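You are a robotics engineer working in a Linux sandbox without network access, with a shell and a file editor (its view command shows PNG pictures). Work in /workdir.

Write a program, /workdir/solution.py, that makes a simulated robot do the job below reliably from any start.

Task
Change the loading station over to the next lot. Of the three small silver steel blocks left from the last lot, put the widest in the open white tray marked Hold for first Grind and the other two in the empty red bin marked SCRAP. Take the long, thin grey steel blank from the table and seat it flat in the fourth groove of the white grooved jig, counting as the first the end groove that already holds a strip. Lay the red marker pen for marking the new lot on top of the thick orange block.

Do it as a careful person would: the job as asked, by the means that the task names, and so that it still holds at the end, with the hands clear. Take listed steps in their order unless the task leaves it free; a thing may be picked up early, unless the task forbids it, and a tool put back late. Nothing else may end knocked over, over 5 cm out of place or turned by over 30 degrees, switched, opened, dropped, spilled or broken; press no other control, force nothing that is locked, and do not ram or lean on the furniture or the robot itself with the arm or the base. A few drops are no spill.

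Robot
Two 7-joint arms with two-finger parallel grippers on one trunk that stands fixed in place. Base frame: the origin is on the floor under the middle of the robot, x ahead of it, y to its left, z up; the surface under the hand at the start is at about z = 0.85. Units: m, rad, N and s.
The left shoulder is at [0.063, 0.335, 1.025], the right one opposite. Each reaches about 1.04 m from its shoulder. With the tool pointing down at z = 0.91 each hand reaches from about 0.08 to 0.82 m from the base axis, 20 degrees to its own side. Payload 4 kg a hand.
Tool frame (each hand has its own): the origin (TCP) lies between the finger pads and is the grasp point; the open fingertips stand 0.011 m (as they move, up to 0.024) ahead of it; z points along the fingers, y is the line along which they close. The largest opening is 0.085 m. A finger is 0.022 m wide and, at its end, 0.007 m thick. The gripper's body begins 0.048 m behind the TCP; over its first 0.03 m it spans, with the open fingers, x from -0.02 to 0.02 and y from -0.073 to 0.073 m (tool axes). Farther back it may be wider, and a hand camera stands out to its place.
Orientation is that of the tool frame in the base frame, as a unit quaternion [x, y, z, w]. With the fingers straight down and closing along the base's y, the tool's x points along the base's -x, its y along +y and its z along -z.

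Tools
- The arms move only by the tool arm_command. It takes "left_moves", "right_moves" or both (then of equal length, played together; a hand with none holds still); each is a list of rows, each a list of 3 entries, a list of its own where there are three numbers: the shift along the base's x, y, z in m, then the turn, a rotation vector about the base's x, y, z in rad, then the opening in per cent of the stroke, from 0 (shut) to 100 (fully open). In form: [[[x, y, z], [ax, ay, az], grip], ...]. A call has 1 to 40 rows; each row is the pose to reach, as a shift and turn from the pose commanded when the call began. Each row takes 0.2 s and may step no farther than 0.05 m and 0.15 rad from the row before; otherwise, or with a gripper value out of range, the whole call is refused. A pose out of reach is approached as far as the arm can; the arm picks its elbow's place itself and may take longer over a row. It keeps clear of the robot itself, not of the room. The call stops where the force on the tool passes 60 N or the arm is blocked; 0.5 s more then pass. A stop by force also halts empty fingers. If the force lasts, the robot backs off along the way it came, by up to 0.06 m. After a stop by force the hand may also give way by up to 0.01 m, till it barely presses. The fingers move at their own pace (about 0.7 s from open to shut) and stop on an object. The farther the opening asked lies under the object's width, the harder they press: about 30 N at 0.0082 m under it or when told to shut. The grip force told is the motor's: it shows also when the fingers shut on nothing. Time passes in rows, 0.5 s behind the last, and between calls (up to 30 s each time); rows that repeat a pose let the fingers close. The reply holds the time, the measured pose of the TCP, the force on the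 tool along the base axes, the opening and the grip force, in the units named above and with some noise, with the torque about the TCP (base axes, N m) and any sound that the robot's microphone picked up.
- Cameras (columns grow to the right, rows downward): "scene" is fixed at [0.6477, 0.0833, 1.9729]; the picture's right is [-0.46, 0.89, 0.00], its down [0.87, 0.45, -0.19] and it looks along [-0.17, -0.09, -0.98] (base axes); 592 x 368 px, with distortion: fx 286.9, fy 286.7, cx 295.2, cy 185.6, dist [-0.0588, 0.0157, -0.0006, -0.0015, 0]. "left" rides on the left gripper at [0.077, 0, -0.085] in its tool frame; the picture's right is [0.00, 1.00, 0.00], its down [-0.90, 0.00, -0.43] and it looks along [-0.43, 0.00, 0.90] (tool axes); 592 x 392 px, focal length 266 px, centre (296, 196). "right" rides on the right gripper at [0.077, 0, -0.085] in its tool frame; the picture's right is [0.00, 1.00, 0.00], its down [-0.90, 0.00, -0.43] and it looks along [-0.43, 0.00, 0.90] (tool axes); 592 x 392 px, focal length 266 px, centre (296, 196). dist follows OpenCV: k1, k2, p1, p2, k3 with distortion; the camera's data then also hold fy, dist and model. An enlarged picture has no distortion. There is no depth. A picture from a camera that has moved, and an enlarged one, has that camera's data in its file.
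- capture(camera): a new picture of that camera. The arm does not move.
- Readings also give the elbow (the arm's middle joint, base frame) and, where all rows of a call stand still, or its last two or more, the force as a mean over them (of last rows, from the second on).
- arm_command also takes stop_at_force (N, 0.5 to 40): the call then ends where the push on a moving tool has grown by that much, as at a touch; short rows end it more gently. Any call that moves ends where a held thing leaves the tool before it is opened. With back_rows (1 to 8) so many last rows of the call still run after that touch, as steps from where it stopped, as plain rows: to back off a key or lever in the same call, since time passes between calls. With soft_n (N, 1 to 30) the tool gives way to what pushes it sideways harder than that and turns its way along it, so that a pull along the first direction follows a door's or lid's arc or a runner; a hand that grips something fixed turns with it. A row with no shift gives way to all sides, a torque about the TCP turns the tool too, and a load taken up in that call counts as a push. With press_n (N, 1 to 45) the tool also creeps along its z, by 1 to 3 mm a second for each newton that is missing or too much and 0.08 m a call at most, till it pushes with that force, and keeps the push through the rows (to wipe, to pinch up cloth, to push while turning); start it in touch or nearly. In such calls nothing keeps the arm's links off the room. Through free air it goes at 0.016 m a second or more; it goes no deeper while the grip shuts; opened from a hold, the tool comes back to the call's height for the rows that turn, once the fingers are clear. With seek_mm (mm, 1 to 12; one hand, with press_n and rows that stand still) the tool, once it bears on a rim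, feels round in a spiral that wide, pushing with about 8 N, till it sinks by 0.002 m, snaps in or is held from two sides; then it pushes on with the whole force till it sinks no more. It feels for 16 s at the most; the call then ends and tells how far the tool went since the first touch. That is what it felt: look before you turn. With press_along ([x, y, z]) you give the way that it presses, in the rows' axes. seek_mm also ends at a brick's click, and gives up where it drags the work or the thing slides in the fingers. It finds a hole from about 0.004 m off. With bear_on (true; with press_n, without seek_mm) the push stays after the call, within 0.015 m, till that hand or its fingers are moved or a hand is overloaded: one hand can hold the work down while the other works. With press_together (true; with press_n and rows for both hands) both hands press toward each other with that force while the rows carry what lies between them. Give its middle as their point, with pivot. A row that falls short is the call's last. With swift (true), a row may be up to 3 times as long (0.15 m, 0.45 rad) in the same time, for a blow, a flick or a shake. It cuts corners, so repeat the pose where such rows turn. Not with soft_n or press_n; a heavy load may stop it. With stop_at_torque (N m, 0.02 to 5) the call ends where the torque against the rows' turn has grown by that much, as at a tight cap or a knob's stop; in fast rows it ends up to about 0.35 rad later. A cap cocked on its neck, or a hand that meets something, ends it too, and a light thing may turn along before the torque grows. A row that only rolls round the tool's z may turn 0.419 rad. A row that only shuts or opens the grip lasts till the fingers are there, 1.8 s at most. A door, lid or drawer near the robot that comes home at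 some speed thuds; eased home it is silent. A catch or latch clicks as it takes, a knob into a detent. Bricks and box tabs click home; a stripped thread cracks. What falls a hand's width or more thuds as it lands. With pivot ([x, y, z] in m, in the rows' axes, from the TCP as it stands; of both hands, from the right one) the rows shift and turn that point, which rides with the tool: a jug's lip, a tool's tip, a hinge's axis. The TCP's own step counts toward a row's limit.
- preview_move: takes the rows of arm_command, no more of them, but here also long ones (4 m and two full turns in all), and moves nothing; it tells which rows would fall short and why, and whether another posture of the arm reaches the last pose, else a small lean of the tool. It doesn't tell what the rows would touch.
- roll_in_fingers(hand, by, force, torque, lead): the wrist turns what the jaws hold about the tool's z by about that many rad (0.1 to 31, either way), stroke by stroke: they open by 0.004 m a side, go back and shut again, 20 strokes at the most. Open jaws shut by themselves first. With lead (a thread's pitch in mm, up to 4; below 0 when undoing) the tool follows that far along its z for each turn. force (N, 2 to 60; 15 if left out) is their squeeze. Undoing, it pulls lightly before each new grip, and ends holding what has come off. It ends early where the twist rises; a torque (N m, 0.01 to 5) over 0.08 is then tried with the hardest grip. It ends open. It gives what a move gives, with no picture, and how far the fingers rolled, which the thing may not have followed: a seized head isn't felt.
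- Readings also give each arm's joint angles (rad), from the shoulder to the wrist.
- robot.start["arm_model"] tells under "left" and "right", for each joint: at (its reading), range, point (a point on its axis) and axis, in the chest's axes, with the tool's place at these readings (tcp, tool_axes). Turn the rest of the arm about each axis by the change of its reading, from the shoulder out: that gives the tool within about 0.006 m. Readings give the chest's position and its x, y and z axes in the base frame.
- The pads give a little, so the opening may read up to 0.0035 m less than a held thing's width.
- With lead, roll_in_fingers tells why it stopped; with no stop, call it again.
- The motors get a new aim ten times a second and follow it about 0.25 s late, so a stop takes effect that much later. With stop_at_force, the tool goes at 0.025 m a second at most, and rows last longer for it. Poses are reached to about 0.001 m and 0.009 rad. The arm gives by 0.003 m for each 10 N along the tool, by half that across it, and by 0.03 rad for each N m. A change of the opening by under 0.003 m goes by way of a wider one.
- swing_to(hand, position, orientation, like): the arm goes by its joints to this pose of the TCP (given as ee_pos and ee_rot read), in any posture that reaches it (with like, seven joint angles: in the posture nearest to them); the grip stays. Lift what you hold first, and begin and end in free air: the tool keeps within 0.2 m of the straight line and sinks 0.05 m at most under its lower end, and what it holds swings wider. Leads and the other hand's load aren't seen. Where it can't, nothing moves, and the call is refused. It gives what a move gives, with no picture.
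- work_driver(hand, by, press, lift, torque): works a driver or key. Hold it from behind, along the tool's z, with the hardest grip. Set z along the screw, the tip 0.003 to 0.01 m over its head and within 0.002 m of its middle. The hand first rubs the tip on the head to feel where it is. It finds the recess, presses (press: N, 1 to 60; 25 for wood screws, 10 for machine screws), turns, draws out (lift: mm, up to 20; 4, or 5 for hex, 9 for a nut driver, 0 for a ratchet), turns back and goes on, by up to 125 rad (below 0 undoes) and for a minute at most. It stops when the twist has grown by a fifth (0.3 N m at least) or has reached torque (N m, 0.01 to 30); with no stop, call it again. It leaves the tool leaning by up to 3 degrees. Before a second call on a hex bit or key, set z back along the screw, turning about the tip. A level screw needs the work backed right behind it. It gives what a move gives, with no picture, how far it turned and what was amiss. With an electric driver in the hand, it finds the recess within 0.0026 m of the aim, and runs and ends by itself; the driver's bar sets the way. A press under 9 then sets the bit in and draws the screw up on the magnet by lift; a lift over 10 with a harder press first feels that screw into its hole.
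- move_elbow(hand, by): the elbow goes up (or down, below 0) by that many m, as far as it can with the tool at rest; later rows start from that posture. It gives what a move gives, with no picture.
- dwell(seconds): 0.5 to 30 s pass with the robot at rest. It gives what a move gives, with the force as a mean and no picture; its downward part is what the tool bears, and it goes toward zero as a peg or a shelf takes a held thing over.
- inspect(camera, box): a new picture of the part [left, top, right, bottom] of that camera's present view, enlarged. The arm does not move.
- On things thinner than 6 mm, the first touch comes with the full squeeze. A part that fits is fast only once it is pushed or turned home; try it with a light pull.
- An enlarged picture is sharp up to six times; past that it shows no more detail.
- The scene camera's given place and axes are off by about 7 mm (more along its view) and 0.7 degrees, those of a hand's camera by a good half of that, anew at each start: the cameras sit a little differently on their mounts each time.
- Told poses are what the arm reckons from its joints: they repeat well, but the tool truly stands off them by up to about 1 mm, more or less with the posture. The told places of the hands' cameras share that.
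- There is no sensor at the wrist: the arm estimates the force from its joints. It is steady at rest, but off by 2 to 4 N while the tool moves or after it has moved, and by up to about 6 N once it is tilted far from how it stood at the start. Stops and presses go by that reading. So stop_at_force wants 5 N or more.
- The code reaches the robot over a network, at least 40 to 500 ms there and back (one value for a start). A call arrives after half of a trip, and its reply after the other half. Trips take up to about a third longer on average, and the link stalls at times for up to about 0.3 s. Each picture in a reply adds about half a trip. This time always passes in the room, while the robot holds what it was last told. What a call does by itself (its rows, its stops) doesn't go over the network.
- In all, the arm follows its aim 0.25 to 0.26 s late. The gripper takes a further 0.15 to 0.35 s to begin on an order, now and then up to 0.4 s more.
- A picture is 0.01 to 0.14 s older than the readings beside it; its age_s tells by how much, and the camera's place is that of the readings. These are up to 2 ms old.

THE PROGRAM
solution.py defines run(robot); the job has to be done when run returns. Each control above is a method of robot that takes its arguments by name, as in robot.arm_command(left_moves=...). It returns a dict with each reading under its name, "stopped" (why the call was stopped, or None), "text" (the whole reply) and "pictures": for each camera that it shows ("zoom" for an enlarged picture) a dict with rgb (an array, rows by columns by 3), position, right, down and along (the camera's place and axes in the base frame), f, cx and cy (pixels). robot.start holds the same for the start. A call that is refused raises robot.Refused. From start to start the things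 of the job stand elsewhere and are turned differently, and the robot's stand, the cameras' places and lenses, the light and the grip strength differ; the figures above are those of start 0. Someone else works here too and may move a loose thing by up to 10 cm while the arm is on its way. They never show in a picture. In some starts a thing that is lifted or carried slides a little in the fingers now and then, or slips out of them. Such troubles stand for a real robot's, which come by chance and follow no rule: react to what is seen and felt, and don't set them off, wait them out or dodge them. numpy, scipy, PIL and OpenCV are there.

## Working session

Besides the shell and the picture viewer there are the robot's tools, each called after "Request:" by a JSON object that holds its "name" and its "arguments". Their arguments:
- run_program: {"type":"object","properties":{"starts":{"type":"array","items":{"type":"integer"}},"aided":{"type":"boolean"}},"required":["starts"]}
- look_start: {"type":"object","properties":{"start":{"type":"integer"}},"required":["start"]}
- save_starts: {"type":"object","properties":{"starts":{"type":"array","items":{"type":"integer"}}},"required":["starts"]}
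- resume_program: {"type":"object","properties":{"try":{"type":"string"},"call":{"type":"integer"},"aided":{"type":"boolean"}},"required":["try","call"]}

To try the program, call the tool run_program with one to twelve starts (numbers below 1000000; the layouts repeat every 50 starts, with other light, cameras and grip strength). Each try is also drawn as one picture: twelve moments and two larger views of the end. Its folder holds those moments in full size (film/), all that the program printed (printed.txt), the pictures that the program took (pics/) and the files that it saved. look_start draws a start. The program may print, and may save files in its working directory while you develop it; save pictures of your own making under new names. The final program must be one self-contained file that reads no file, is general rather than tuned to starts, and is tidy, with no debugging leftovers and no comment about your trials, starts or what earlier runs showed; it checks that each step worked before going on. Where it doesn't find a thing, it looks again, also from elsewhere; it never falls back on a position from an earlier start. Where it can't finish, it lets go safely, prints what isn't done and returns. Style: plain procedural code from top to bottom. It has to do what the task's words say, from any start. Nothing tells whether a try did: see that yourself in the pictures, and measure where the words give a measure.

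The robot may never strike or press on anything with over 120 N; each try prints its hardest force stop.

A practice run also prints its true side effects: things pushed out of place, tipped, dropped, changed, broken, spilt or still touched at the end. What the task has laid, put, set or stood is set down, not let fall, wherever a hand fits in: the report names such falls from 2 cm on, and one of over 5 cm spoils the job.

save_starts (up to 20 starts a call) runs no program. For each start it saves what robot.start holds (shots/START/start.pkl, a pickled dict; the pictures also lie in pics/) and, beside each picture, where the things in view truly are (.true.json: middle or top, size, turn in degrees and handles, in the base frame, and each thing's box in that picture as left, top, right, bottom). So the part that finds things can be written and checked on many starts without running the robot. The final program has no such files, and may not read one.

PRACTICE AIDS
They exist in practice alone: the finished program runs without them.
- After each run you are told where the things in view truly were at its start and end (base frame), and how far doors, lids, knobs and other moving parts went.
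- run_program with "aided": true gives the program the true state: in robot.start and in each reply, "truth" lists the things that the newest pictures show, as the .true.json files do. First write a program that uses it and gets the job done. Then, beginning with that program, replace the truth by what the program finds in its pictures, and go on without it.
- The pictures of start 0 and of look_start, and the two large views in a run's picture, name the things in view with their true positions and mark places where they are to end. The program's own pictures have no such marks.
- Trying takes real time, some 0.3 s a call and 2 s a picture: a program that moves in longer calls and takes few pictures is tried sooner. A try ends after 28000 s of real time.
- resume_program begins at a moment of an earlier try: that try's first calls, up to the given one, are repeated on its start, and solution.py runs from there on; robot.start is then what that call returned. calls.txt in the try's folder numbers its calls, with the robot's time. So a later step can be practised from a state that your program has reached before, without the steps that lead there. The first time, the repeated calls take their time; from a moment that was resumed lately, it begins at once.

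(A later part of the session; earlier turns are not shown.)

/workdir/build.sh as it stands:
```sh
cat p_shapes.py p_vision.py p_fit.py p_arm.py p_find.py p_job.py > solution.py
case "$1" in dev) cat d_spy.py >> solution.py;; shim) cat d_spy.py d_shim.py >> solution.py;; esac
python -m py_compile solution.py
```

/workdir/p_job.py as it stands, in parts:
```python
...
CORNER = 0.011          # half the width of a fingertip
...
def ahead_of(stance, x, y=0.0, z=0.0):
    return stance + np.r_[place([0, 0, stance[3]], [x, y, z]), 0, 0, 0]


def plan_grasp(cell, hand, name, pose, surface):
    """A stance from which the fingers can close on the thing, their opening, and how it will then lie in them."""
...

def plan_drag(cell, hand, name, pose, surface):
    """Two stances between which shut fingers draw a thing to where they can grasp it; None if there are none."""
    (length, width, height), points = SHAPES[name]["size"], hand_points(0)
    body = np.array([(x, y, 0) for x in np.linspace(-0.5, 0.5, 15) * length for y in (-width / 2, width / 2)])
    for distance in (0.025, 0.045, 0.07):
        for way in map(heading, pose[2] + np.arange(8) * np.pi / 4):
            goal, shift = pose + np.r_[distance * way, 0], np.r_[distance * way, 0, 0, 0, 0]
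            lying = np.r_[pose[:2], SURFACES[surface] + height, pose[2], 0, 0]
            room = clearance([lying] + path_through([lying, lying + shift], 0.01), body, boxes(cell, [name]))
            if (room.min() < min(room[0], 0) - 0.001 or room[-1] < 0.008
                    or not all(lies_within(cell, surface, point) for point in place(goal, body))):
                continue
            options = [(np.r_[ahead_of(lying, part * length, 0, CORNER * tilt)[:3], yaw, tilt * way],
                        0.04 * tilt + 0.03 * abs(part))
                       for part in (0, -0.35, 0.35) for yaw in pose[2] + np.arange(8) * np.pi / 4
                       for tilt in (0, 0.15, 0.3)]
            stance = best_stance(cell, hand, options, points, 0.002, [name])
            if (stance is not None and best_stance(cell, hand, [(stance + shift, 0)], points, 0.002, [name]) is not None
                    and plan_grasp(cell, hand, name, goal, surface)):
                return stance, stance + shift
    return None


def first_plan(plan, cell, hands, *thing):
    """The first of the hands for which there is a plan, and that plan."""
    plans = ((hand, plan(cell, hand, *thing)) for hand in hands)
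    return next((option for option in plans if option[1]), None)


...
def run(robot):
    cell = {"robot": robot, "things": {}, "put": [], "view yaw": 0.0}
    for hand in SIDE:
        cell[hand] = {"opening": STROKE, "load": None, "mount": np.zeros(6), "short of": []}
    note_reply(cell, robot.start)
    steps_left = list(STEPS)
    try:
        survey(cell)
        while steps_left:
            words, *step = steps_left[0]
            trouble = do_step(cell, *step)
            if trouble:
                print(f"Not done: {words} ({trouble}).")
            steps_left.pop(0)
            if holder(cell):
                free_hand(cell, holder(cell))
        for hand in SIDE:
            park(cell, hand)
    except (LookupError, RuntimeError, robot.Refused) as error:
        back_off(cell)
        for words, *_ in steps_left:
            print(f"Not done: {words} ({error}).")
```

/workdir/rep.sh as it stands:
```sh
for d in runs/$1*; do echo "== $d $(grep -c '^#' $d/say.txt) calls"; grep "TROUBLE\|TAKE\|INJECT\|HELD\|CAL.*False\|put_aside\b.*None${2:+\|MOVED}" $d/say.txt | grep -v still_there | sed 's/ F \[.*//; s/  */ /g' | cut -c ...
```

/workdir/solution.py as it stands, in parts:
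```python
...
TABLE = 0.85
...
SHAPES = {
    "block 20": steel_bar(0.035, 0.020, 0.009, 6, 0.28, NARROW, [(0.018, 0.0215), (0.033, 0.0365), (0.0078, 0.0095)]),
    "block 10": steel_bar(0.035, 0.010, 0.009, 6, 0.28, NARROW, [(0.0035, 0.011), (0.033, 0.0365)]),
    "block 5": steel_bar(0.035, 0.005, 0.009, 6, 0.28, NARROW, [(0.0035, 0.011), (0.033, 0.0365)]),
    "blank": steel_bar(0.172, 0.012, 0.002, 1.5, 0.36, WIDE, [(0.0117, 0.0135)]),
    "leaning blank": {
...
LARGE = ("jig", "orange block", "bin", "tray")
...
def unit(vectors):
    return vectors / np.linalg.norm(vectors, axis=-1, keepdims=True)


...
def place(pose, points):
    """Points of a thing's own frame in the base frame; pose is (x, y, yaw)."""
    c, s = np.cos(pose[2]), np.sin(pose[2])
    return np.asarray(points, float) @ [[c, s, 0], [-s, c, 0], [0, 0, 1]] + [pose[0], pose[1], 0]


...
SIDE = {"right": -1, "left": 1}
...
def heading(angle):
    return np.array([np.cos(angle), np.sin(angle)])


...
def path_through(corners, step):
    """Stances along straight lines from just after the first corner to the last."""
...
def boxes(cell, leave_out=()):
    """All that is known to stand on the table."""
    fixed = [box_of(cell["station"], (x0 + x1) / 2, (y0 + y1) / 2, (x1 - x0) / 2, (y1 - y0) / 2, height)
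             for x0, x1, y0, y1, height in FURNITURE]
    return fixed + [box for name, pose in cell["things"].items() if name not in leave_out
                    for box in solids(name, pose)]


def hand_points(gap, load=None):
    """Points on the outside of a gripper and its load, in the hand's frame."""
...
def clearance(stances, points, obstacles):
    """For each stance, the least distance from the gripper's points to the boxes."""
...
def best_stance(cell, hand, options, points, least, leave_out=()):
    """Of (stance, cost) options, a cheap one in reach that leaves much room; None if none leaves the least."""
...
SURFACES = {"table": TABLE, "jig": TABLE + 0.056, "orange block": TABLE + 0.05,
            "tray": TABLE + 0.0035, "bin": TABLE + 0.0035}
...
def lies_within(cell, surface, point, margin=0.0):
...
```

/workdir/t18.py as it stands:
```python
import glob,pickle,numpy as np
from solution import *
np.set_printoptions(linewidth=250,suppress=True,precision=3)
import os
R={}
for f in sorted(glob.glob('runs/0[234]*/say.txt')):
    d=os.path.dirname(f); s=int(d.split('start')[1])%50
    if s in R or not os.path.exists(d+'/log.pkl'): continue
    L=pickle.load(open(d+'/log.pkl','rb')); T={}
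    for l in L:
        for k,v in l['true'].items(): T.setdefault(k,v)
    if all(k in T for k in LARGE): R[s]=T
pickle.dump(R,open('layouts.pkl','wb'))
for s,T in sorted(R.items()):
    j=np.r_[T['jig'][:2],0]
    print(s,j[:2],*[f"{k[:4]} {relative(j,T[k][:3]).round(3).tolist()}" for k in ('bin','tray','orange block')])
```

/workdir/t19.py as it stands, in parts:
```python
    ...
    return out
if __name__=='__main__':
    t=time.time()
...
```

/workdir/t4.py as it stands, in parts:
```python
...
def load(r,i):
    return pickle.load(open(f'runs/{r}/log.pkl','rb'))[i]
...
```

Request:
{"name": "run_program", "arguments": {"starts": [30,34,35,36,37,38,39], "aided": true}}

```text
start 30: the program ran to its end; ended at 361 s after 146 calls; force stops 0; side effects: none; picture: runs/042_start30/film.png
truly, at the start (base frame, m): gauge block middle [0.299, -0.156, 0.854], turned 28.0 degrees; scrap bin middle [0.668, -0.263, 0.909], turned 1.0 degrees; gauge block middle [0.259, -0.22, 0.854], turned 52.0 degrees; gauge block middle [0.508, 0.17, 0.854], turned -69.0 degrees; parts tray middle [0.724, 0.232, 0.876], turned -90.0 degrees; steel blank middle [0.254, -0.049, 0.851], turned 120.0 degrees; fourth jig groove top [0.436, -0.186, 0.9], turned -90.0 degrees; marker pen middle [0.247, 0.129, 0.859], turned -42.0 degrees; stop block middle [0.466, 0.04, 0.875], turned 97.0 degrees; ground strip middle [0.436, -0.079, 0.902], turned 0.0 degrees; loading jig middle [0.436, -0.205, 0.878], turned -90.0 degrees
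truly, at the end (base frame, m): gauge block middle [0.667, -0.263, 0.86], turned 169.0 degrees; scrap bin middle [0.668, -0.263, 0.909], turned 1.0 degrees; gauge block middle [0.667, -0.305, 0.86], turned 0.0 degrees; gauge block middle [0.704, 0.232, 0.858], turned -1.0 degrees; parts tray middle [0.724, 0.232, 0.876], turned -90.0 degrees; steel blank middle [0.437, -0.186, 0.902], turned -179.0 degrees; fourth jig groove top [0.436, -0.186, 0.9], turned -90.0 degrees; marker pen middle [0.466, 0.03, 0.909], turned 7.0 degrees; stop block middle [0.466, 0.04, 0.875], turned 97.0 degrees; acrylic frame middle [0.368, -0.662, 0.854], turned -92.0 degrees; plastic guide middle [0.37, -0.595, 0.86], turned -92.0 degrees; microfibre cloth middle [0.391, 0.569, 0.853], its own corners [[0.217, 0.73, 0.853], [0.232, 0.406, 0.854], [0.555, 0.415, 0.853], [0.54, 0.738, 0.855]], 100% lying open; plastic spacer middle [0.366, -0.542, 0.86], turned -91.0 degrees; plastic spacer middle [0.356, -0.534, 0.862], turned -94.0 degrees; plastic spacer middle [0.357, -0.534, 0.86], turned -91.0 degrees; plastic spacer middle [0.365, -0.527, 0.86], turned -91.0 degrees
truly, parts that move: line two start button slides from 0 (shut) to 4 (open) mm: -0 at the start, -0 to -0 on the way, -0 at the end; line two direction switch turns from -45 (shut) to 45 (open) degrees: 0 at the start, 0 to 0 on the way, 0 at the end

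start 34: the program ran to its end; ended at 360 s after 140 calls; force stops 0; side effects: none; picture: runs/042_start34/film.png
truly, at the start (base frame, m): gauge block middle [0.343, -0.144, 0.854], turned 139.0 degrees; scrap bin middle [0.66, -0.211, 0.907], turned 0.0 degrees; gauge block middle [0.268, -0.204, 0.854], turned -32.0 degrees; gauge block middle [0.581, 0.262, 0.854], turned 44.0 degrees; parts tray middle [0.766, 0.293, 0.876], turned 97.0 degrees; steel blank middle [0.293, 0.02, 0.851], turned -79.0 degrees; fourth jig groove top [0.486, -0.136, 0.9], turned -90.0 degrees; marker pen middle [0.48, 0.208, 0.859], turned -155.0 degrees; stop block middle [0.509, 0.041, 0.875], turned -90.0 degrees; ground strip middle [0.486, -0.03, 0.902], turned 0.0 degrees; loading jig middle [0.486, -0.156, 0.878], turned -90.0 degrees
truly, at the end (base frame, m): gauge block middle [0.652, -0.171, 0.858], turned 179.0 degrees; scrap bin middle [0.66, -0.211, 0.907], turned 0.0 degrees; gauge block middle [0.662, -0.252, 0.858], turned 180.0 degrees; gauge block middle [0.747, 0.29, 0.858], turned -174.0 degrees; parts tray middle [0.766, 0.293, 0.876], turned 97.0 degrees; steel blank middle [0.487, -0.135, 0.902], turned 0.0 degrees; fourth jig groove top [0.486, -0.136, 0.9], turned -90.0 degrees; marker pen middle [0.504, 0.051, 0.909], turned -180.0 degrees; stop block middle [0.509, 0.041, 0.875], turned -90.0 degrees; acrylic frame middle [0.418, -0.612, 0.854], turned -92.0 degrees; microfibre cloth middle [0.441, 0.619, 0.853], its own corners [[0.267, 0.78, 0.853], [0.282, 0.456, 0.854], [0.605, 0.465, 0.853], [0.59, 0.788, 0.855]], 100% lying open; plastic guide middle [0.42, -0.545, 0.86], turned -92.0 degrees; plastic spacer middle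 [0.416, -0.492, 0.86], turned -91.0 degrees; plastic spacer middle [0.406, -0.484, 0.862], turned -95.0 degrees; plastic spacer middle [0.407, -0.484, 0.86], turned -91.0 degrees; plastic spacer middle [0.415, -0.477, 0.86], turned -91.0 degrees
truly, parts that move: line two start button slides from 0 (shut) to 4 (open) mm: -0 at the start, -0 to -0 on the way, -0 at the end

start 35: the program ran to its end; ended at 449 s after 152 calls; force stops 0; side effects: none; picture: runs/042_start35/film.png
truly, at the start (base frame, m): gauge block middle [0.41, -0.2, 0.854], turned 55.0 degrees; scrap bin middle [0.71, -0.261, 0.907], turned 0.0 degrees; gauge block middle [0.391, -0.333, 0.854], turned 121.0 degrees; gauge block middle [0.609, 0.161, 0.854], turned 32.0 degrees; parts tray middle [0.788, 0.224, 0.876], turned -121.0 degrees; steel blank middle [0.314, -0.022, 0.851], turned 98.0 degrees; fourth jig groove top [0.536, -0.186, 0.9], turned -90.0 degrees; marker pen middle [0.531, 0.145, 0.859], turned 67.0 degrees; stop block middle [0.559, -0.009, 0.875], turned -90.0 degrees; loading jig middle [0.536, -0.205, 0.878], turned -90.0 degrees; ground strip middle [0.536, -0.079, 0.902], turned 0.0 degrees; plastic guide middle [0.47, -0.493, 0.86], turned -91.0 degrees; plastic spacer middle [0.458, -0.511, 0.86], turned -91.0 degrees; plastic spacer middle [0.468, -0.519, 0.862], turned -94.0 degrees; plastic spacer middle [0.46, -0.519, 0.86], turned -91.0 degrees
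truly, at the end (base frame, m): gauge block middle [0.725, -0.303, 0.858], turned 0.0 degrees; scrap bin middle [0.711, -0.261, 0.907], turned 0.0 degrees; gauge block middle [0.704, -0.262, 0.858], turned 0.0 degrees; gauge block middle [0.782, 0.226, 0.858], turned 149.0 degrees; parts tray middle [0.788, 0.224, 0.876], turned -121.0 degrees; steel blank middle [0.537, -0.187, 0.902], turned -180.0 degrees; fourth jig groove top [0.536, -0.186, 0.9], turned -90.0 degrees; marker pen middle [0.56, -0.002, 0.909], turned 0.0 degrees; stop block middle [0.559, -0.009, 0.875], turned -90.0 degrees; acrylic frame middle [0.468, -0.662, 0.854], turned -92.0 degrees; plastic guide middle [0.47, -0.595, 0.86], turned -92.0 degrees; plastic spacer middle [0.456, -0.534, 0.862], turned -94.0 degrees; plastic spacer middle [0.466, -0.542, 0.86], turned -91.0 degrees; plastic spacer middle [0.457, -0.534, 0.86], turned -91.0 degrees; microfibre cloth middle [0.491, 0.569, 0.853], its own corners [[0.317, 0.73, 0.853], [0.332, 0.406, 0.854], [0.655, 0.415, 0.853], [0.64, 0.738, 0.855]], 100% lying open; plastic spacer middle [0.465, -0.527, 0.86], turned -91.0 degrees
truly, parts that move: line two start button slides from 0 (shut) to 4 (open) mm: -0 at the start, -0 to -0 on the way, -0 at the end; line two direction switch turns from -45 (shut) to 45 (open) degrees: 0 at the start, 0 to 0 on the way, 0 at the end

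start 36: the program ran to its end; ended at 440 s after 160 calls; force stops 0; side effects: none; picture: runs/042_start36/film.png
truly, at the start (base frame, m): gauge block middle [0.26, -0.198, 0.854], turned -91.0 degrees; scrap bin middle [0.66, -0.311, 0.907], turned 0.0 degrees; gauge block middle [0.286, -0.405, 0.854], turned -47.0 degrees; gauge block middle [0.542, 0.122, 0.854], turned 133.0 degrees; parts tray middle [0.763, 0.181, 0.876], turned 92.0 degrees; steel blank middle [0.378, 0.028, 0.851], turned -180.0 degrees; fourth jig groove top [0.486, -0.236, 0.9], turned -90.0 degrees; marker pen middle [0.34, 0.06, 0.859], turned 0.0 degrees; stop block middle [0.509, -0.059, 0.875], turned -90.0 degrees; ground strip middle [0.486, -0.13, 0.902], turned 0.0 degrees; loading jig middle [0.486, -0.256, 0.878], turned -90.0 degrees
truly, at the end (base frame, m): scrap bin middle [0.66, -0.311, 0.907], turned 0.0 degrees; gauge block middle [0.661, -0.353, 0.858], turned -180.0 degrees; gauge block middle [0.742, 0.221, 0.858], turned -178.0 degrees; parts tray middle [0.763, 0.181, 0.876], turned 92.0 degrees; steel blank middle [0.487, -0.237, 0.902], turned -180.0 degrees; fourth jig groove top [0.486, -0.236, 0.9], turned -90.0 degrees; marker pen middle [0.51, -0.051, 0.909], turned 0.0 degrees; stop block middle [0.509, -0.059, 0.875], turned -90.0 degrees; plastic guide middle [0.42, -0.645, 0.86], turned -92.0 degrees; plastic spacer middle [0.406, -0.584, 0.862], turned -95.0 degrees; plastic spacer middle [0.416, -0.592, 0.86], turned -91.0 degrees; plastic spacer middle [0.407, -0.584, 0.86], turned -91.0 degrees; plastic spacer middle [0.415, -0.577, 0.86], turned -91.0 degrees; acrylic frame middle [0.418, -0.712, 0.854], turned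 -92.0 degrees; plastic spacer middle [0.418, -0.569, 0.862], turned -95.0 degrees; plastic spacer middle [0.41, -0.569, 0.86], turned -91.0 degrees
truly, parts that move: line two start button slides from 0 (shut) to 4 (open) mm: -0 at the start, -0 to -0 on the way, -0 at the end; line two direction switch turns from -45 (shut) to 45 (open) degrees: 0 at the start, 0 to 0 on the way, 0 at the end

start 37: the program ran to its end; ended at 342 s after 136 calls; force stops 0; side effects: none; picture: runs/042_start37/film.png
truly, at the start (base frame, m): gauge block middle [0.351, -0.198, 0.854], turned -41.0 degrees; scrap bin middle [0.688, -0.281, 0.907], turned -4.0 degrees; gauge block middle [0.339, -0.269, 0.854], turned -8.0 degrees; gauge block middle [0.59, 0.174, 0.854], turned -40.0 degrees; parts tray middle [0.765, 0.255, 0.876], turned -105.0 degrees; steel blank middle [0.512, 0.088, 0.851], turned -19.0 degrees; fourth jig groove top [0.486, -0.186, 0.9], turned -90.0 degrees; marker pen middle [0.406, 0.162, 0.859], turned -12.0 degrees; stop block middle [0.509, -0.009, 0.875], turned -90.0 degrees; ground strip middle [0.486, -0.08, 0.902], turned 0.0 degrees; loading jig middle [0.486, -0.206, 0.878], turned -90.0 degrees
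truly, at the end (base frame, m): gauge block middle [0.702, -0.264, 0.858], turned -14.0 degrees; scrap bin middle [0.688, -0.281, 0.907], turned -4.0 degrees; gauge block middle [0.689, -0.302, 0.858], turned 177.0 degrees; gauge block middle [0.746, 0.259, 0.858], turned -15.0 degrees; parts tray middle [0.765, 0.255, 0.876], turned -105.0 degrees; steel blank middle [0.487, -0.186, 0.902], turned 0.0 degrees; fourth jig groove top [0.486, -0.186, 0.9], turned -90.0 degrees; marker pen middle [0.516, -0.001, 0.909], turned 1.0 degrees; stop block middle [0.509, -0.009, 0.875], turned -90.0 degrees; acrylic frame middle [0.418, -0.662, 0.854], turned -92.0 degrees; plastic guide middle [0.42, -0.595, 0.86], turned -92.0 degrees; plastic spacer middle [0.416, -0.542, 0.86], turned -91.0 degrees; plastic spacer middle [0.406, -0.534, 0.862], turned -95.0 degrees; microfibre cloth middle [0.441, 0.569, 0.853], its own corners [[0.267, 0.73, 0.853], [0.282, 0.406, 0.854], [0.605, 0.415, 0.853], [0.59, 0.738, 0.855]], 100% lying open; plastic spacer middle [0.407, -0.534, 0.86], turned -91.0 degrees; plastic spacer middle [0.415, -0.527, 0.86], turned -91.0 degrees
truly, parts that move: line two start button slides from 0 (shut) to 4 (open) mm: -0 at the start, -0 to -0 on the way, -0 at the end; line two direction switch turns from -45 (shut) to 45 (open) degrees: 0 at the start, 0 to 0 on the way, 0 at the end; line one start button slides from 0 (shut) to 4 (open) mm: -0 at the start, -0 to -0 on the way, -0 at the end

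start 38: the program ran to its end; ended at 853 s after 308 calls; force stops 0; side effects: none; picture: runs/042_start38/film.png
truly, at the start (base frame, m): gauge block middle [0.403, -0.178, 0.854], turned 20.0 degrees; scrap bin middle [0.71, -0.211, 0.907], turned 0.0 degrees; gauge block middle [0.415, -0.24, 0.854], turned 107.0 degrees; gauge block middle [0.608, 0.267, 0.854], turned -122.0 degrees; parts tray middle [0.824, 0.282, 0.876], turned -90.0 degrees; steel blank middle [0.538, 0.127, 0.851], turned -174.0 degrees; fourth jig groove top [0.536, -0.136, 0.9], turned -90.0 degrees; marker pen middle [0.414, 0.213, 0.859], turned 155.0 degrees; stop block middle [0.559, 0.041, 0.875], turned -90.0 degrees; loading jig middle [0.536, -0.156, 0.878], turned -90.0 degrees; ground strip middle [0.536, -0.03, 0.902], turned 0.0 degrees
truly, at the end (base frame, m): gauge block middle [0.724, -0.213, 0.858], turned 0.0 degrees; scrap bin middle [0.71, -0.211, 0.907], turned 0.0 degrees; gauge block middle [0.415, -0.24, 0.854], turned 107.0 degrees; gauge block middle [0.824, 0.283, 0.858], turned -1.0 degrees; parts tray middle [0.824, 0.282, 0.876], turned -90.0 degrees; steel blank middle [0.537, -0.136, 0.902], turned 179.0 degrees; fourth jig groove top [0.536, -0.136, 0.9], turned -90.0 degrees; marker pen middle [0.56, 0.051, 0.909], turned -180.0 degrees; stop block middle [0.559, 0.039, 0.875], turned -90.0 degrees; acrylic frame middle [0.468, -0.612, 0.854], turned -92.0 degrees; microfibre cloth middle [0.491, 0.619, 0.853], its own corners [[0.317, 0.78, 0.853], [0.332, 0.456, 0.854], [0.655, 0.465, 0.853], [0.64, 0.788, 0.855]], 100% lying open; plastic guide middle [0.47, -0.545, 0.86], turned -92.0 degrees; plastic spacer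 middle [0.466, -0.492, 0.86], turned -91.0 degrees; plastic spacer middle [0.456, -0.484, 0.862], turned -95.0 degrees; plastic spacer middle [0.457, -0.484, 0.86], turned -91.0 degrees; plastic spacer middle [0.465, -0.477, 0.86], turned -91.0 degrees
truly, parts that move: line two start button slides from 0 (shut) to 4 (open) mm: -0 at the start, -0 to -0 on the way, -0 at the end; line two direction switch turns from -45 (shut) to 45 (open) degrees: 0 at the start, 0 to 0 on the way, 0 at the end
Not done: put the third block in the bin (found no block).

start 39: the program ran to its end; ended at 324 s after 140 calls; force stops 0; side effects: none; picture: runs/042_start39/film.png
truly, at the start (base frame, m): gauge block middle [0.35, -0.159, 0.854], turned 3.0 degrees; scrap bin middle [0.66, -0.211, 0.907], turned 0.0 degrees; gauge block middle [0.295, -0.202, 0.854], turned 143.0 degrees; gauge block middle [0.561, 0.172, 0.854], turned 18.0 degrees; parts tray middle [0.724, 0.277, 0.876], turned 100.0 degrees; steel blank middle [0.324, 0.015, 0.851], turned 77.0 degrees; fourth jig groove top [0.486, -0.136, 0.9], turned -90.0 degrees; marker pen middle [0.297, 0.176, 0.859], turned -155.0 degrees; stop block middle [0.509, 0.041, 0.875], turned -90.0 degrees; ground strip middle [0.486, -0.03, 0.902], turned 0.0 degrees; loading jig middle [0.486, -0.156, 0.878], turned -90.0 degrees; plastic guide middle [0.42, -0.443, 0.86], turned -91.0 degrees
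truly, at the end (base frame, m): gauge block middle [0.658, -0.192, 0.858], turned -1.0 degrees; scrap bin middle [0.66, -0.211, 0.907], turned 0.0 degrees; gauge block middle [0.654, -0.152, 0.858], turned 179.0 degrees; gauge block middle [0.705, 0.273, 0.858], turned 10.0 degrees; parts tray middle [0.724, 0.277, 0.876], turned 100.0 degrees; steel blank middle [0.487, -0.136, 0.902], turned -1.0 degrees; fourth jig groove top [0.486, -0.136, 0.9], turned -90.0 degrees; marker pen middle [0.509, 0.05, 0.909], turned -180.0 degrees; stop block middle [0.509, 0.041, 0.875], turned -90.0 degrees; acrylic frame middle [0.418, -0.612, 0.854], turned -92.0 degrees; microfibre cloth middle [0.441, 0.619, 0.853], its own corners [[0.267, 0.78, 0.853], [0.282, 0.456, 0.854], [0.605, 0.465, 0.853], [0.59, 0.788, 0.855]], 100% lying open; plastic guide middle [0.42, -0.545, 0.86], turned -92.0 degrees; plastic spacer middle [0.416, -0.492, 0.86], turned -91.0 degrees; plastic spacer middle [0.406, -0.484, 0.862], turned -95.0 degrees; plastic spacer middle [0.407, -0.484, 0.86], turned -91.0 degrees; plastic spacer middle [0.415, -0.477, 0.86], turned -91.0 degrees
truly, parts that move: line two start button slides from 0 (shut) to 4 (open) mm: -0 at the start, -0 to -0 on the way, -0 at the end; line two direction switch turns from -45 (shut) to 45 (open) degrees: 0 at the start, 0 to 0 on the way, 0 at the end
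```

```bash
cd /workdir; ./rep.sh 042 1 | grep -v "TAKE.*table" 
```

```text
== runs/042_start30 145 calls
 HELD [ 2.41 -1.14 -0.23] plan [3. 0. 0.] true [ 3.47 -0.1 0.58]
== runs/042_start34 139 calls
 HELD [ 2.28 -0.39 -0.46] plan [3. 0. 0.] true [ 1.82 0.41 -0.23]
== runs/042_start35 151 calls
 MOVED block 5 [ 0.41 -0.2 0.96] [ 0.407 -0.175 0.96 ]
 MOVED block 5 [ 0.407 -0.175 0.96 ] [ 0.403 -0.15 0.96 ]
 HELD [ 4.14 -0.28 -0.46] plan [3. 0. 0.] true [ 3.32 0.15 -0.46]
== runs/042_start36 159 calls
 HELD [-15.56 -0.19 0.69] plan [-17. 0. 0.] true [-17.57 -1.44 1.23]
== runs/042_start37 135 calls
 HELD [2.67 0.62 0.23] plan [3. 0. 0.] true [ 2.92 0.9 -0.58]
== runs/042_start38 307 calls
 TROUBLE RuntimeError('neither hand can get at it')
 TROUBLE RuntimeError('neither hand can get at it')
 TROUBLE RuntimeError('neither hand can get at it')
 STEP ['block 10', 'block 5'] TROUBLE found no block
 HELD [25.32 0.74 0.8 ] plan [23. 0. 0.] true [24.74 -0.21 0.12]
== runs/042_start39 139 calls
 HELD [ 5.07 -0.36 1.15] plan [3. 0. 0.] true [ 4.89 -0.33 0.93]
```

```bash
cd /workdir; n=$(grep -n "neither hand" runs/042_start38/say.txt | head -1 | cut -d: -f1); sed -n "$((n-8)),$((n+1))p" runs/042_start38/say.txt | sed 's/ F \[[^]]*\]//' | cut -c1-200; grep "TAKE" runs/042_start38/say.txt runs/042_start35/say.txt runs/042_start36/say.txt | cut -c1-150
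```

```text
#67 166.8 r move/travel/go_over 26r g100 [0.3763, -0.1761, 1.0534] gap 0.0848 0.1 j [0.3, 0.1, -0.2, 1.7, 0.0, 1.3, 2.7] 
#68 PIC 24 right find:['block 10', 'block 5']
   seen ['marker'] on table 1.4s: 0.53 marker [0.438, -0.235, 1.567] err -210.7,396.0mm -65.2deg | 0.35 marker [0.437, -0.319, 1.571] err -245.9,471.9mm -65.0deg | 0.34 marker [0.446, 0.011, 4.556] er
   seen ['block 10', 'block 5'] on table 2.7s: 0.63 block 10 [0.415, -0.24, 1.866] err -0.3,0.4mm -0.1deg | 0.27 block 5 [0.298, 0.045, 1.542] err -425.8,257.7mm 88.4deg | 0.24 block 5 [0.299, -0.197,
#69 174.2 r move/travel/go_over 12r g100 [0.4144, -0.2398, 0.983] gap 0.0848 0.2 j [0.3, 0.2, 0.0, 1.8, -0.0, 1.1, 1.6] 
#70 PIC 25 right look_closely:['block 10', 'block 5']
   seen ['block 10', 'block 5'] on table 1.3s: 0.83 block 10 [0.415, -0.24, 1.871] err -0.0,-0.1mm 0.2deg | 0.36 block 5 [0.304, -0.289, 1.414] err -420.3,-75.8mm 81.0deg | 0.31 block 5 [0.421, -0.218
   TAKE block 10 table [ 0.415 -0.24   1.871] true [ 0.415 -0.24   1.868  0.85   0.859  0.   ]
   TROUBLE RuntimeError('neither hand can get at it')
#71 177.4 r move/back_off/back_off 2r g100 [0.415, -0.24, 1.0035] gap 0.0848 0.1 j [0.3, 0.2, 0.0, 1.8, -0.0, 1.2, 1.6] 
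runs/042_start38/say.txt:   TAKE block 20 table [0.608 0.268 1.004] true [ 0.608  0.267 -2.129  0.85   0.859  0.   ]
runs/042_start38/say.txt:   TAKE block 5 table [ 0.403 -0.178  0.376] true [ 0.403 -0.178  0.349  0.85   0.859  0.   ]
runs/042_start38/say.txt:   TAKE block 10 table [ 0.415 -0.24   1.871] true [ 0.415 -0.24   1.868  0.85   0.859  0.   ]
runs/042_start38/say.txt:   TAKE block 10 table [ 0.415 -0.24   1.871] true [ 0.415 -0.24   1.868  0.85   0.859  0.   ]
runs/042_start38/say.txt:   TAKE block 10 table [ 0.415 -0.24   1.871] true [ 0.415 -0.24   1.868  0.85   0.859  0.   ]
runs/042_start38/say.txt:   TAKE blank table [0.539 0.127 0.111] true [ 0.538  0.127 -3.037  0.85   0.852  0.   ]
runs/042_start38/say.txt:   TAKE marker table [0.413 0.213 2.697] true [0.414 0.213 2.705 0.85  0.868 0.   ]
runs/042_start35/say.txt:   TAKE block 20 table [0.609 0.16  0.552] true [0.609 0.161 0.559 0.85  0.859 0.   ]
runs/042_start35/say.txt:   TAKE block 10 table [ 0.392 -0.333  2.123] true [ 0.391 -0.333  2.112  0.85   0.859  0.   ]
runs/042_start35/say.txt:   TAKE block 5 table [ 0.411 -0.2    0.961] true [ 0.41  -0.2    0.96   0.85   0.859  0.   ]
runs/042_start35/say.txt:   TAKE block 5 table [ 0.408 -0.175  0.957] true [ 0.407 -0.175  0.96   0.85   0.859  0.   ]
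runs/042_start35/say.txt:   TAKE block 5 table [ 0.404 -0.151  0.971] true [ 0.403 -0.15   0.96   0.85   0.859  0.   ]
runs/042_start35/say.txt:   TAKE blank table [ 0.315 -0.022  1.719] true [ 0.314 -0.022  1.71   0.85   0.852  0.   ]
runs/042_start35/say.txt:   TAKE marker table [0.53  0.146 1.161] true [0.531 0.145 1.169 0.85  0.868 0.   ]
runs/042_start36/say.txt:   TAKE block 20 table [0.544 0.123 2.318] true [0.542 0.122 2.321 0.85  0.859 0.   ]
runs/042_start36/say.txt:   TAKE block 10 table [ 0.285 -0.406  2.323] true [ 0.286 -0.405 -0.82   0.85   0.859  0.   ]
runs/042_start36/say.txt:   TAKE block 5 table [ 0.26  -0.2    1.571] true [ 0.26  -0.198 -1.588  0.85   0.859  0.   ]
runs/042_start36/say.txt:   TAKE blank table [0.379 0.024 0.003] true [ 0.378  0.028 -3.142  0.85   0.852  0.   ]
runs/042_start36/say.txt:   TAKE marker table [0.341 0.059 0.011] true [0.341 0.06  0.017 0.85  0.868 0.   ]
```

```bash
cd /workdir; cat > e6.py <<'EOF'
s=open('p_job.py').read()
a=s.index('def plan_drag('); b=s.index('def first_plan(')
s=s[:a]+'''def plan_drag(cell, hand, name, pose, surface):
    """Two stances between which shut fingers draw a thing into the open; None if there are none."""
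    (length, width, height), points = SHAPES[name]["size"], hand_points(0)
    body = np.array([(x, y, 0) for x in np.linspace(-0.5, 0.5, 15) * length for y in (-width / 2, width / 2)])
    lying, ways = np.r_[pose[:2], SURFACES[surface] + height, pose[2], 0, 0], []
    for distance, angle in product((0.03, 0.05, 0.075), np.arange(12) * np.pi / 6):
        shift = np.r_[distance * heading(pose[2] + angle), 0, 0, 0, 0]
        room = clearance([lying] + path_through([lying, lying + shift], 0.01), body, boxes(cell, [name]))
        if (room.min() > min(room[0], 0) - 0.001 and room[-1] > 0.008
                and all(lies_within(cell, surface, point) for point in place(pose + shift[:3], body))):
            ways.append((min(room[-1], 0.035) - 0.1 * distance, shift))
    for _, shift in sorted(ways, key=lambda way: -way[0])[:8]:
        options = [(np.r_[ahead_of(lying, part * length, 0, CORNER * abs(tilt))[:3], pose[2] + turn,
                          tilt * unit(shift[:2])], 0.02 * abs(tilt) + 0.03 * abs(part))
                   for part, turn, tilt in product((0, -0.3, 0.3), np.arange(12) * np.pi / 6,
                                                   (0, -0.15, 0.15, -0.3, 0.3, -0.45))]
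        stance = best_stance(cell, hand, options, points, 0.002, [name])
        if (stance is not None and best_stance(cell, hand, [(stance + shift, 0)], points, 0.002, [name]) is not None
                and plan_grasp(cell, hand, name, pose + shift[:3], surface)):
            return stance, stance + shift
    return None


'''+s[b:]
open('p_job.py','w').write(s)
EOF
python e6.py; ./build.sh dev; cat > t21.py <<'EOF'
import numpy as np,time,sys,pickle
from solution import *
from multiprocessing import Pool
np.set_printoptions(linewidth=250,suppress=True,precision=3)
R=pickle.load(open('layouts.pkl','rb')); K=sorted(R)
def one(seed):
    rng=np.random.default_rng(seed); T=R[K[seed%len(K)]]
    jig=np.r_[T['jig'][:2],0]; th={k:T[k][:3].copy() for k in LARGE}; th['jig']=jig
    for k in ('block 20','block 10','block 5','blank','marker'):
        if k in T: th[k]=T[k][:3].copy()
    cell={'station':jig,'things':th,'put':[]}
    for h in SIDE: cell[h]={'stance':np.array([.38,SIDE[h]*.65,1.06,SIDE[h]*2,0,0]),'short of':[],'gap':.085}
    order=['block 20','block 10','block 5','blank','marker']; name=order[rng.integers(5)]
    home=th.get(name,jig+[-.17,0,0])
    for k in order[:order.index(name)+1]: th.pop(k,None)
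    L,W,H=SHAPES[name]['size']; body=np.array([(x,y,0) for x in np.linspace(-.5,.5,25)*L for y in (-W/2,W/2)])
    for k in range(3000):
        p=np.r_[home[:2]+rng.uniform(0,.1)*heading(rng.uniform(0,6.3)),home[2]+rng.uniform(-.6,.6)]
        room=clearance([np.r_[p[:2],TABLE+H,p[2],0,0]],body,boxes(cell))[0]
        if 0.001<room<0.025 and lies_within(cell,'table',p) and not lies_within(cell,'tray',p): break
    else: return None
    t=time.time()
    r='grasp' if first_plan(plan_grasp,cell,SIDE,name,p,'table') else 'drag' if first_plan(plan_drag,cell,SIDE,name,p,'table') else 'none'
    if r=='none': print(seed,name,jig,p-jig,round(room,4),{k:(v-jig).round(3).tolist() for k,v in th.items() if k!='jig' and np.linalg.norm(v[:2]-p[:2])<.2},flush=True)
    return name,r,time.time()-t
if __name__=='__main__':
    with Pool(2) as p: O=[o for o in p.map(one,range(int(sys.argv[1]))) if o]
    from collections import Counter
    print(sorted(Counter(o[:2] for o in O).items()),max(o[2] for o in O))
EOF
python t18.py | tail -6; OMP_NUM_THREADS=1 timeout 560 python t21.py 400
```

```text
34 [ 0.486 -0.136] bin [0.174, -0.075, -1.571] tray [0.28, 0.429, -1.449] oran [0.023, 0.177, 0.0]
35 [ 0.536 -0.186] bin [0.174, -0.075, -1.571] tray [0.252, 0.41, 1.03] oran [0.023, 0.177, 0.0]
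36 [ 0.486 -0.236] bin [0.174, -0.075, -1.571] tray [0.277, 0.417, -1.536] oran [0.023, 0.177, 0.0]
37 [ 0.486 -0.186] bin [0.202, -0.095, 1.501] tray [0.279, 0.441, 1.309] oran [0.023, 0.177, 0.0]
38 [ 0.536 -0.136] bin [0.174, -0.075, -1.571] tray [0.288, 0.418, -1.571] oran [0.023, 0.177, 0.0]
39 [ 0.486 -0.136] bin [0.174, -0.075, -1.571] tray [0.238, 0.413, -1.396] oran [0.023, 0.177, 0.0]
[(('blank', 'drag'), 12), (('blank', 'grasp'), 73), (('block 10', 'drag'), 11), (('block 10', 'grasp'), 61), (('block 20', 'drag'), 9), (('block 20', 'grasp'), 71), (('block 5', 'drag'), 17), (('block 5', 'grasp'), 69), (('marker', 'drag'), 4), (('marker', 'grasp'), 73)] 0.9935722351074219
```

```bash
cd /workdir; ls; wc -l p_*.py; awk 'length>120' p_*.py; cat build.sh; cat rep.sh
```

```text
__pycache__
build.sh
cal.py
cand_blank.pkl
cand_block.pkl
cand_marker.pkl
crop.py
d_drop.py
d_jig.py
d_mis.py
d_shim.py
d_spy.py
d_tell.py
e1.py
e2.py
e3.py
e4.py
e5.py
e6.py
ev.py
ev2.py
ev3.py
ev4.py
ev5.py
ev6.py
ex.py
g2.py
g3.py
grid.py
j39.pkl
jigcases.pkl
layouts.pkl
lib0.py
mont.py
old
ov.py
p_arm.py
p_find.py
p_fit.py
p_job.py
p_shapes.py
p_vision.py
pics
rep.sh
runs
say.txt
shots
show.py
shows.py
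solution.py
start0
sub.py
t1.py
t10.py
t11.py
t12.py
t13.py
t14.py
t15.py
t16.py
t17.py
t18.py
t19.py
t2.py
t20.py
t21.py
t3.py
t4.py
t5.py
t6.py
t7.py
t9.py
t_b.py
t_mech.py
tab.py
util.py
vis0.py
  257 p_arm.py
  309 p_find.py
  187 p_fit.py
  439 p_job.py
  109 p_shapes.py
  179 p_vision.py
 1480 total
cat p_shapes.py p_vision.py p_fit.py p_arm.py p_find.py p_job.py > solution.py
case "$1" in dev) cat d_spy.py >> solution.py;; shim) cat d_spy.py d_shim.py >> solution.py;; esac
python -m py_compile solution.py
for d in runs/$1*; do echo "== $d $(grep -c '^#' $d/say.txt) calls"; grep "TROUBLE\|TAKE\|INJECT\|HELD\|CAL.*False\|put_aside\b.*None${2:+\|MOVED}" $d/say.txt | grep -v still_there | sed 's/ F \[.*//; s/  */ /g' | cut -c1-150; done
```

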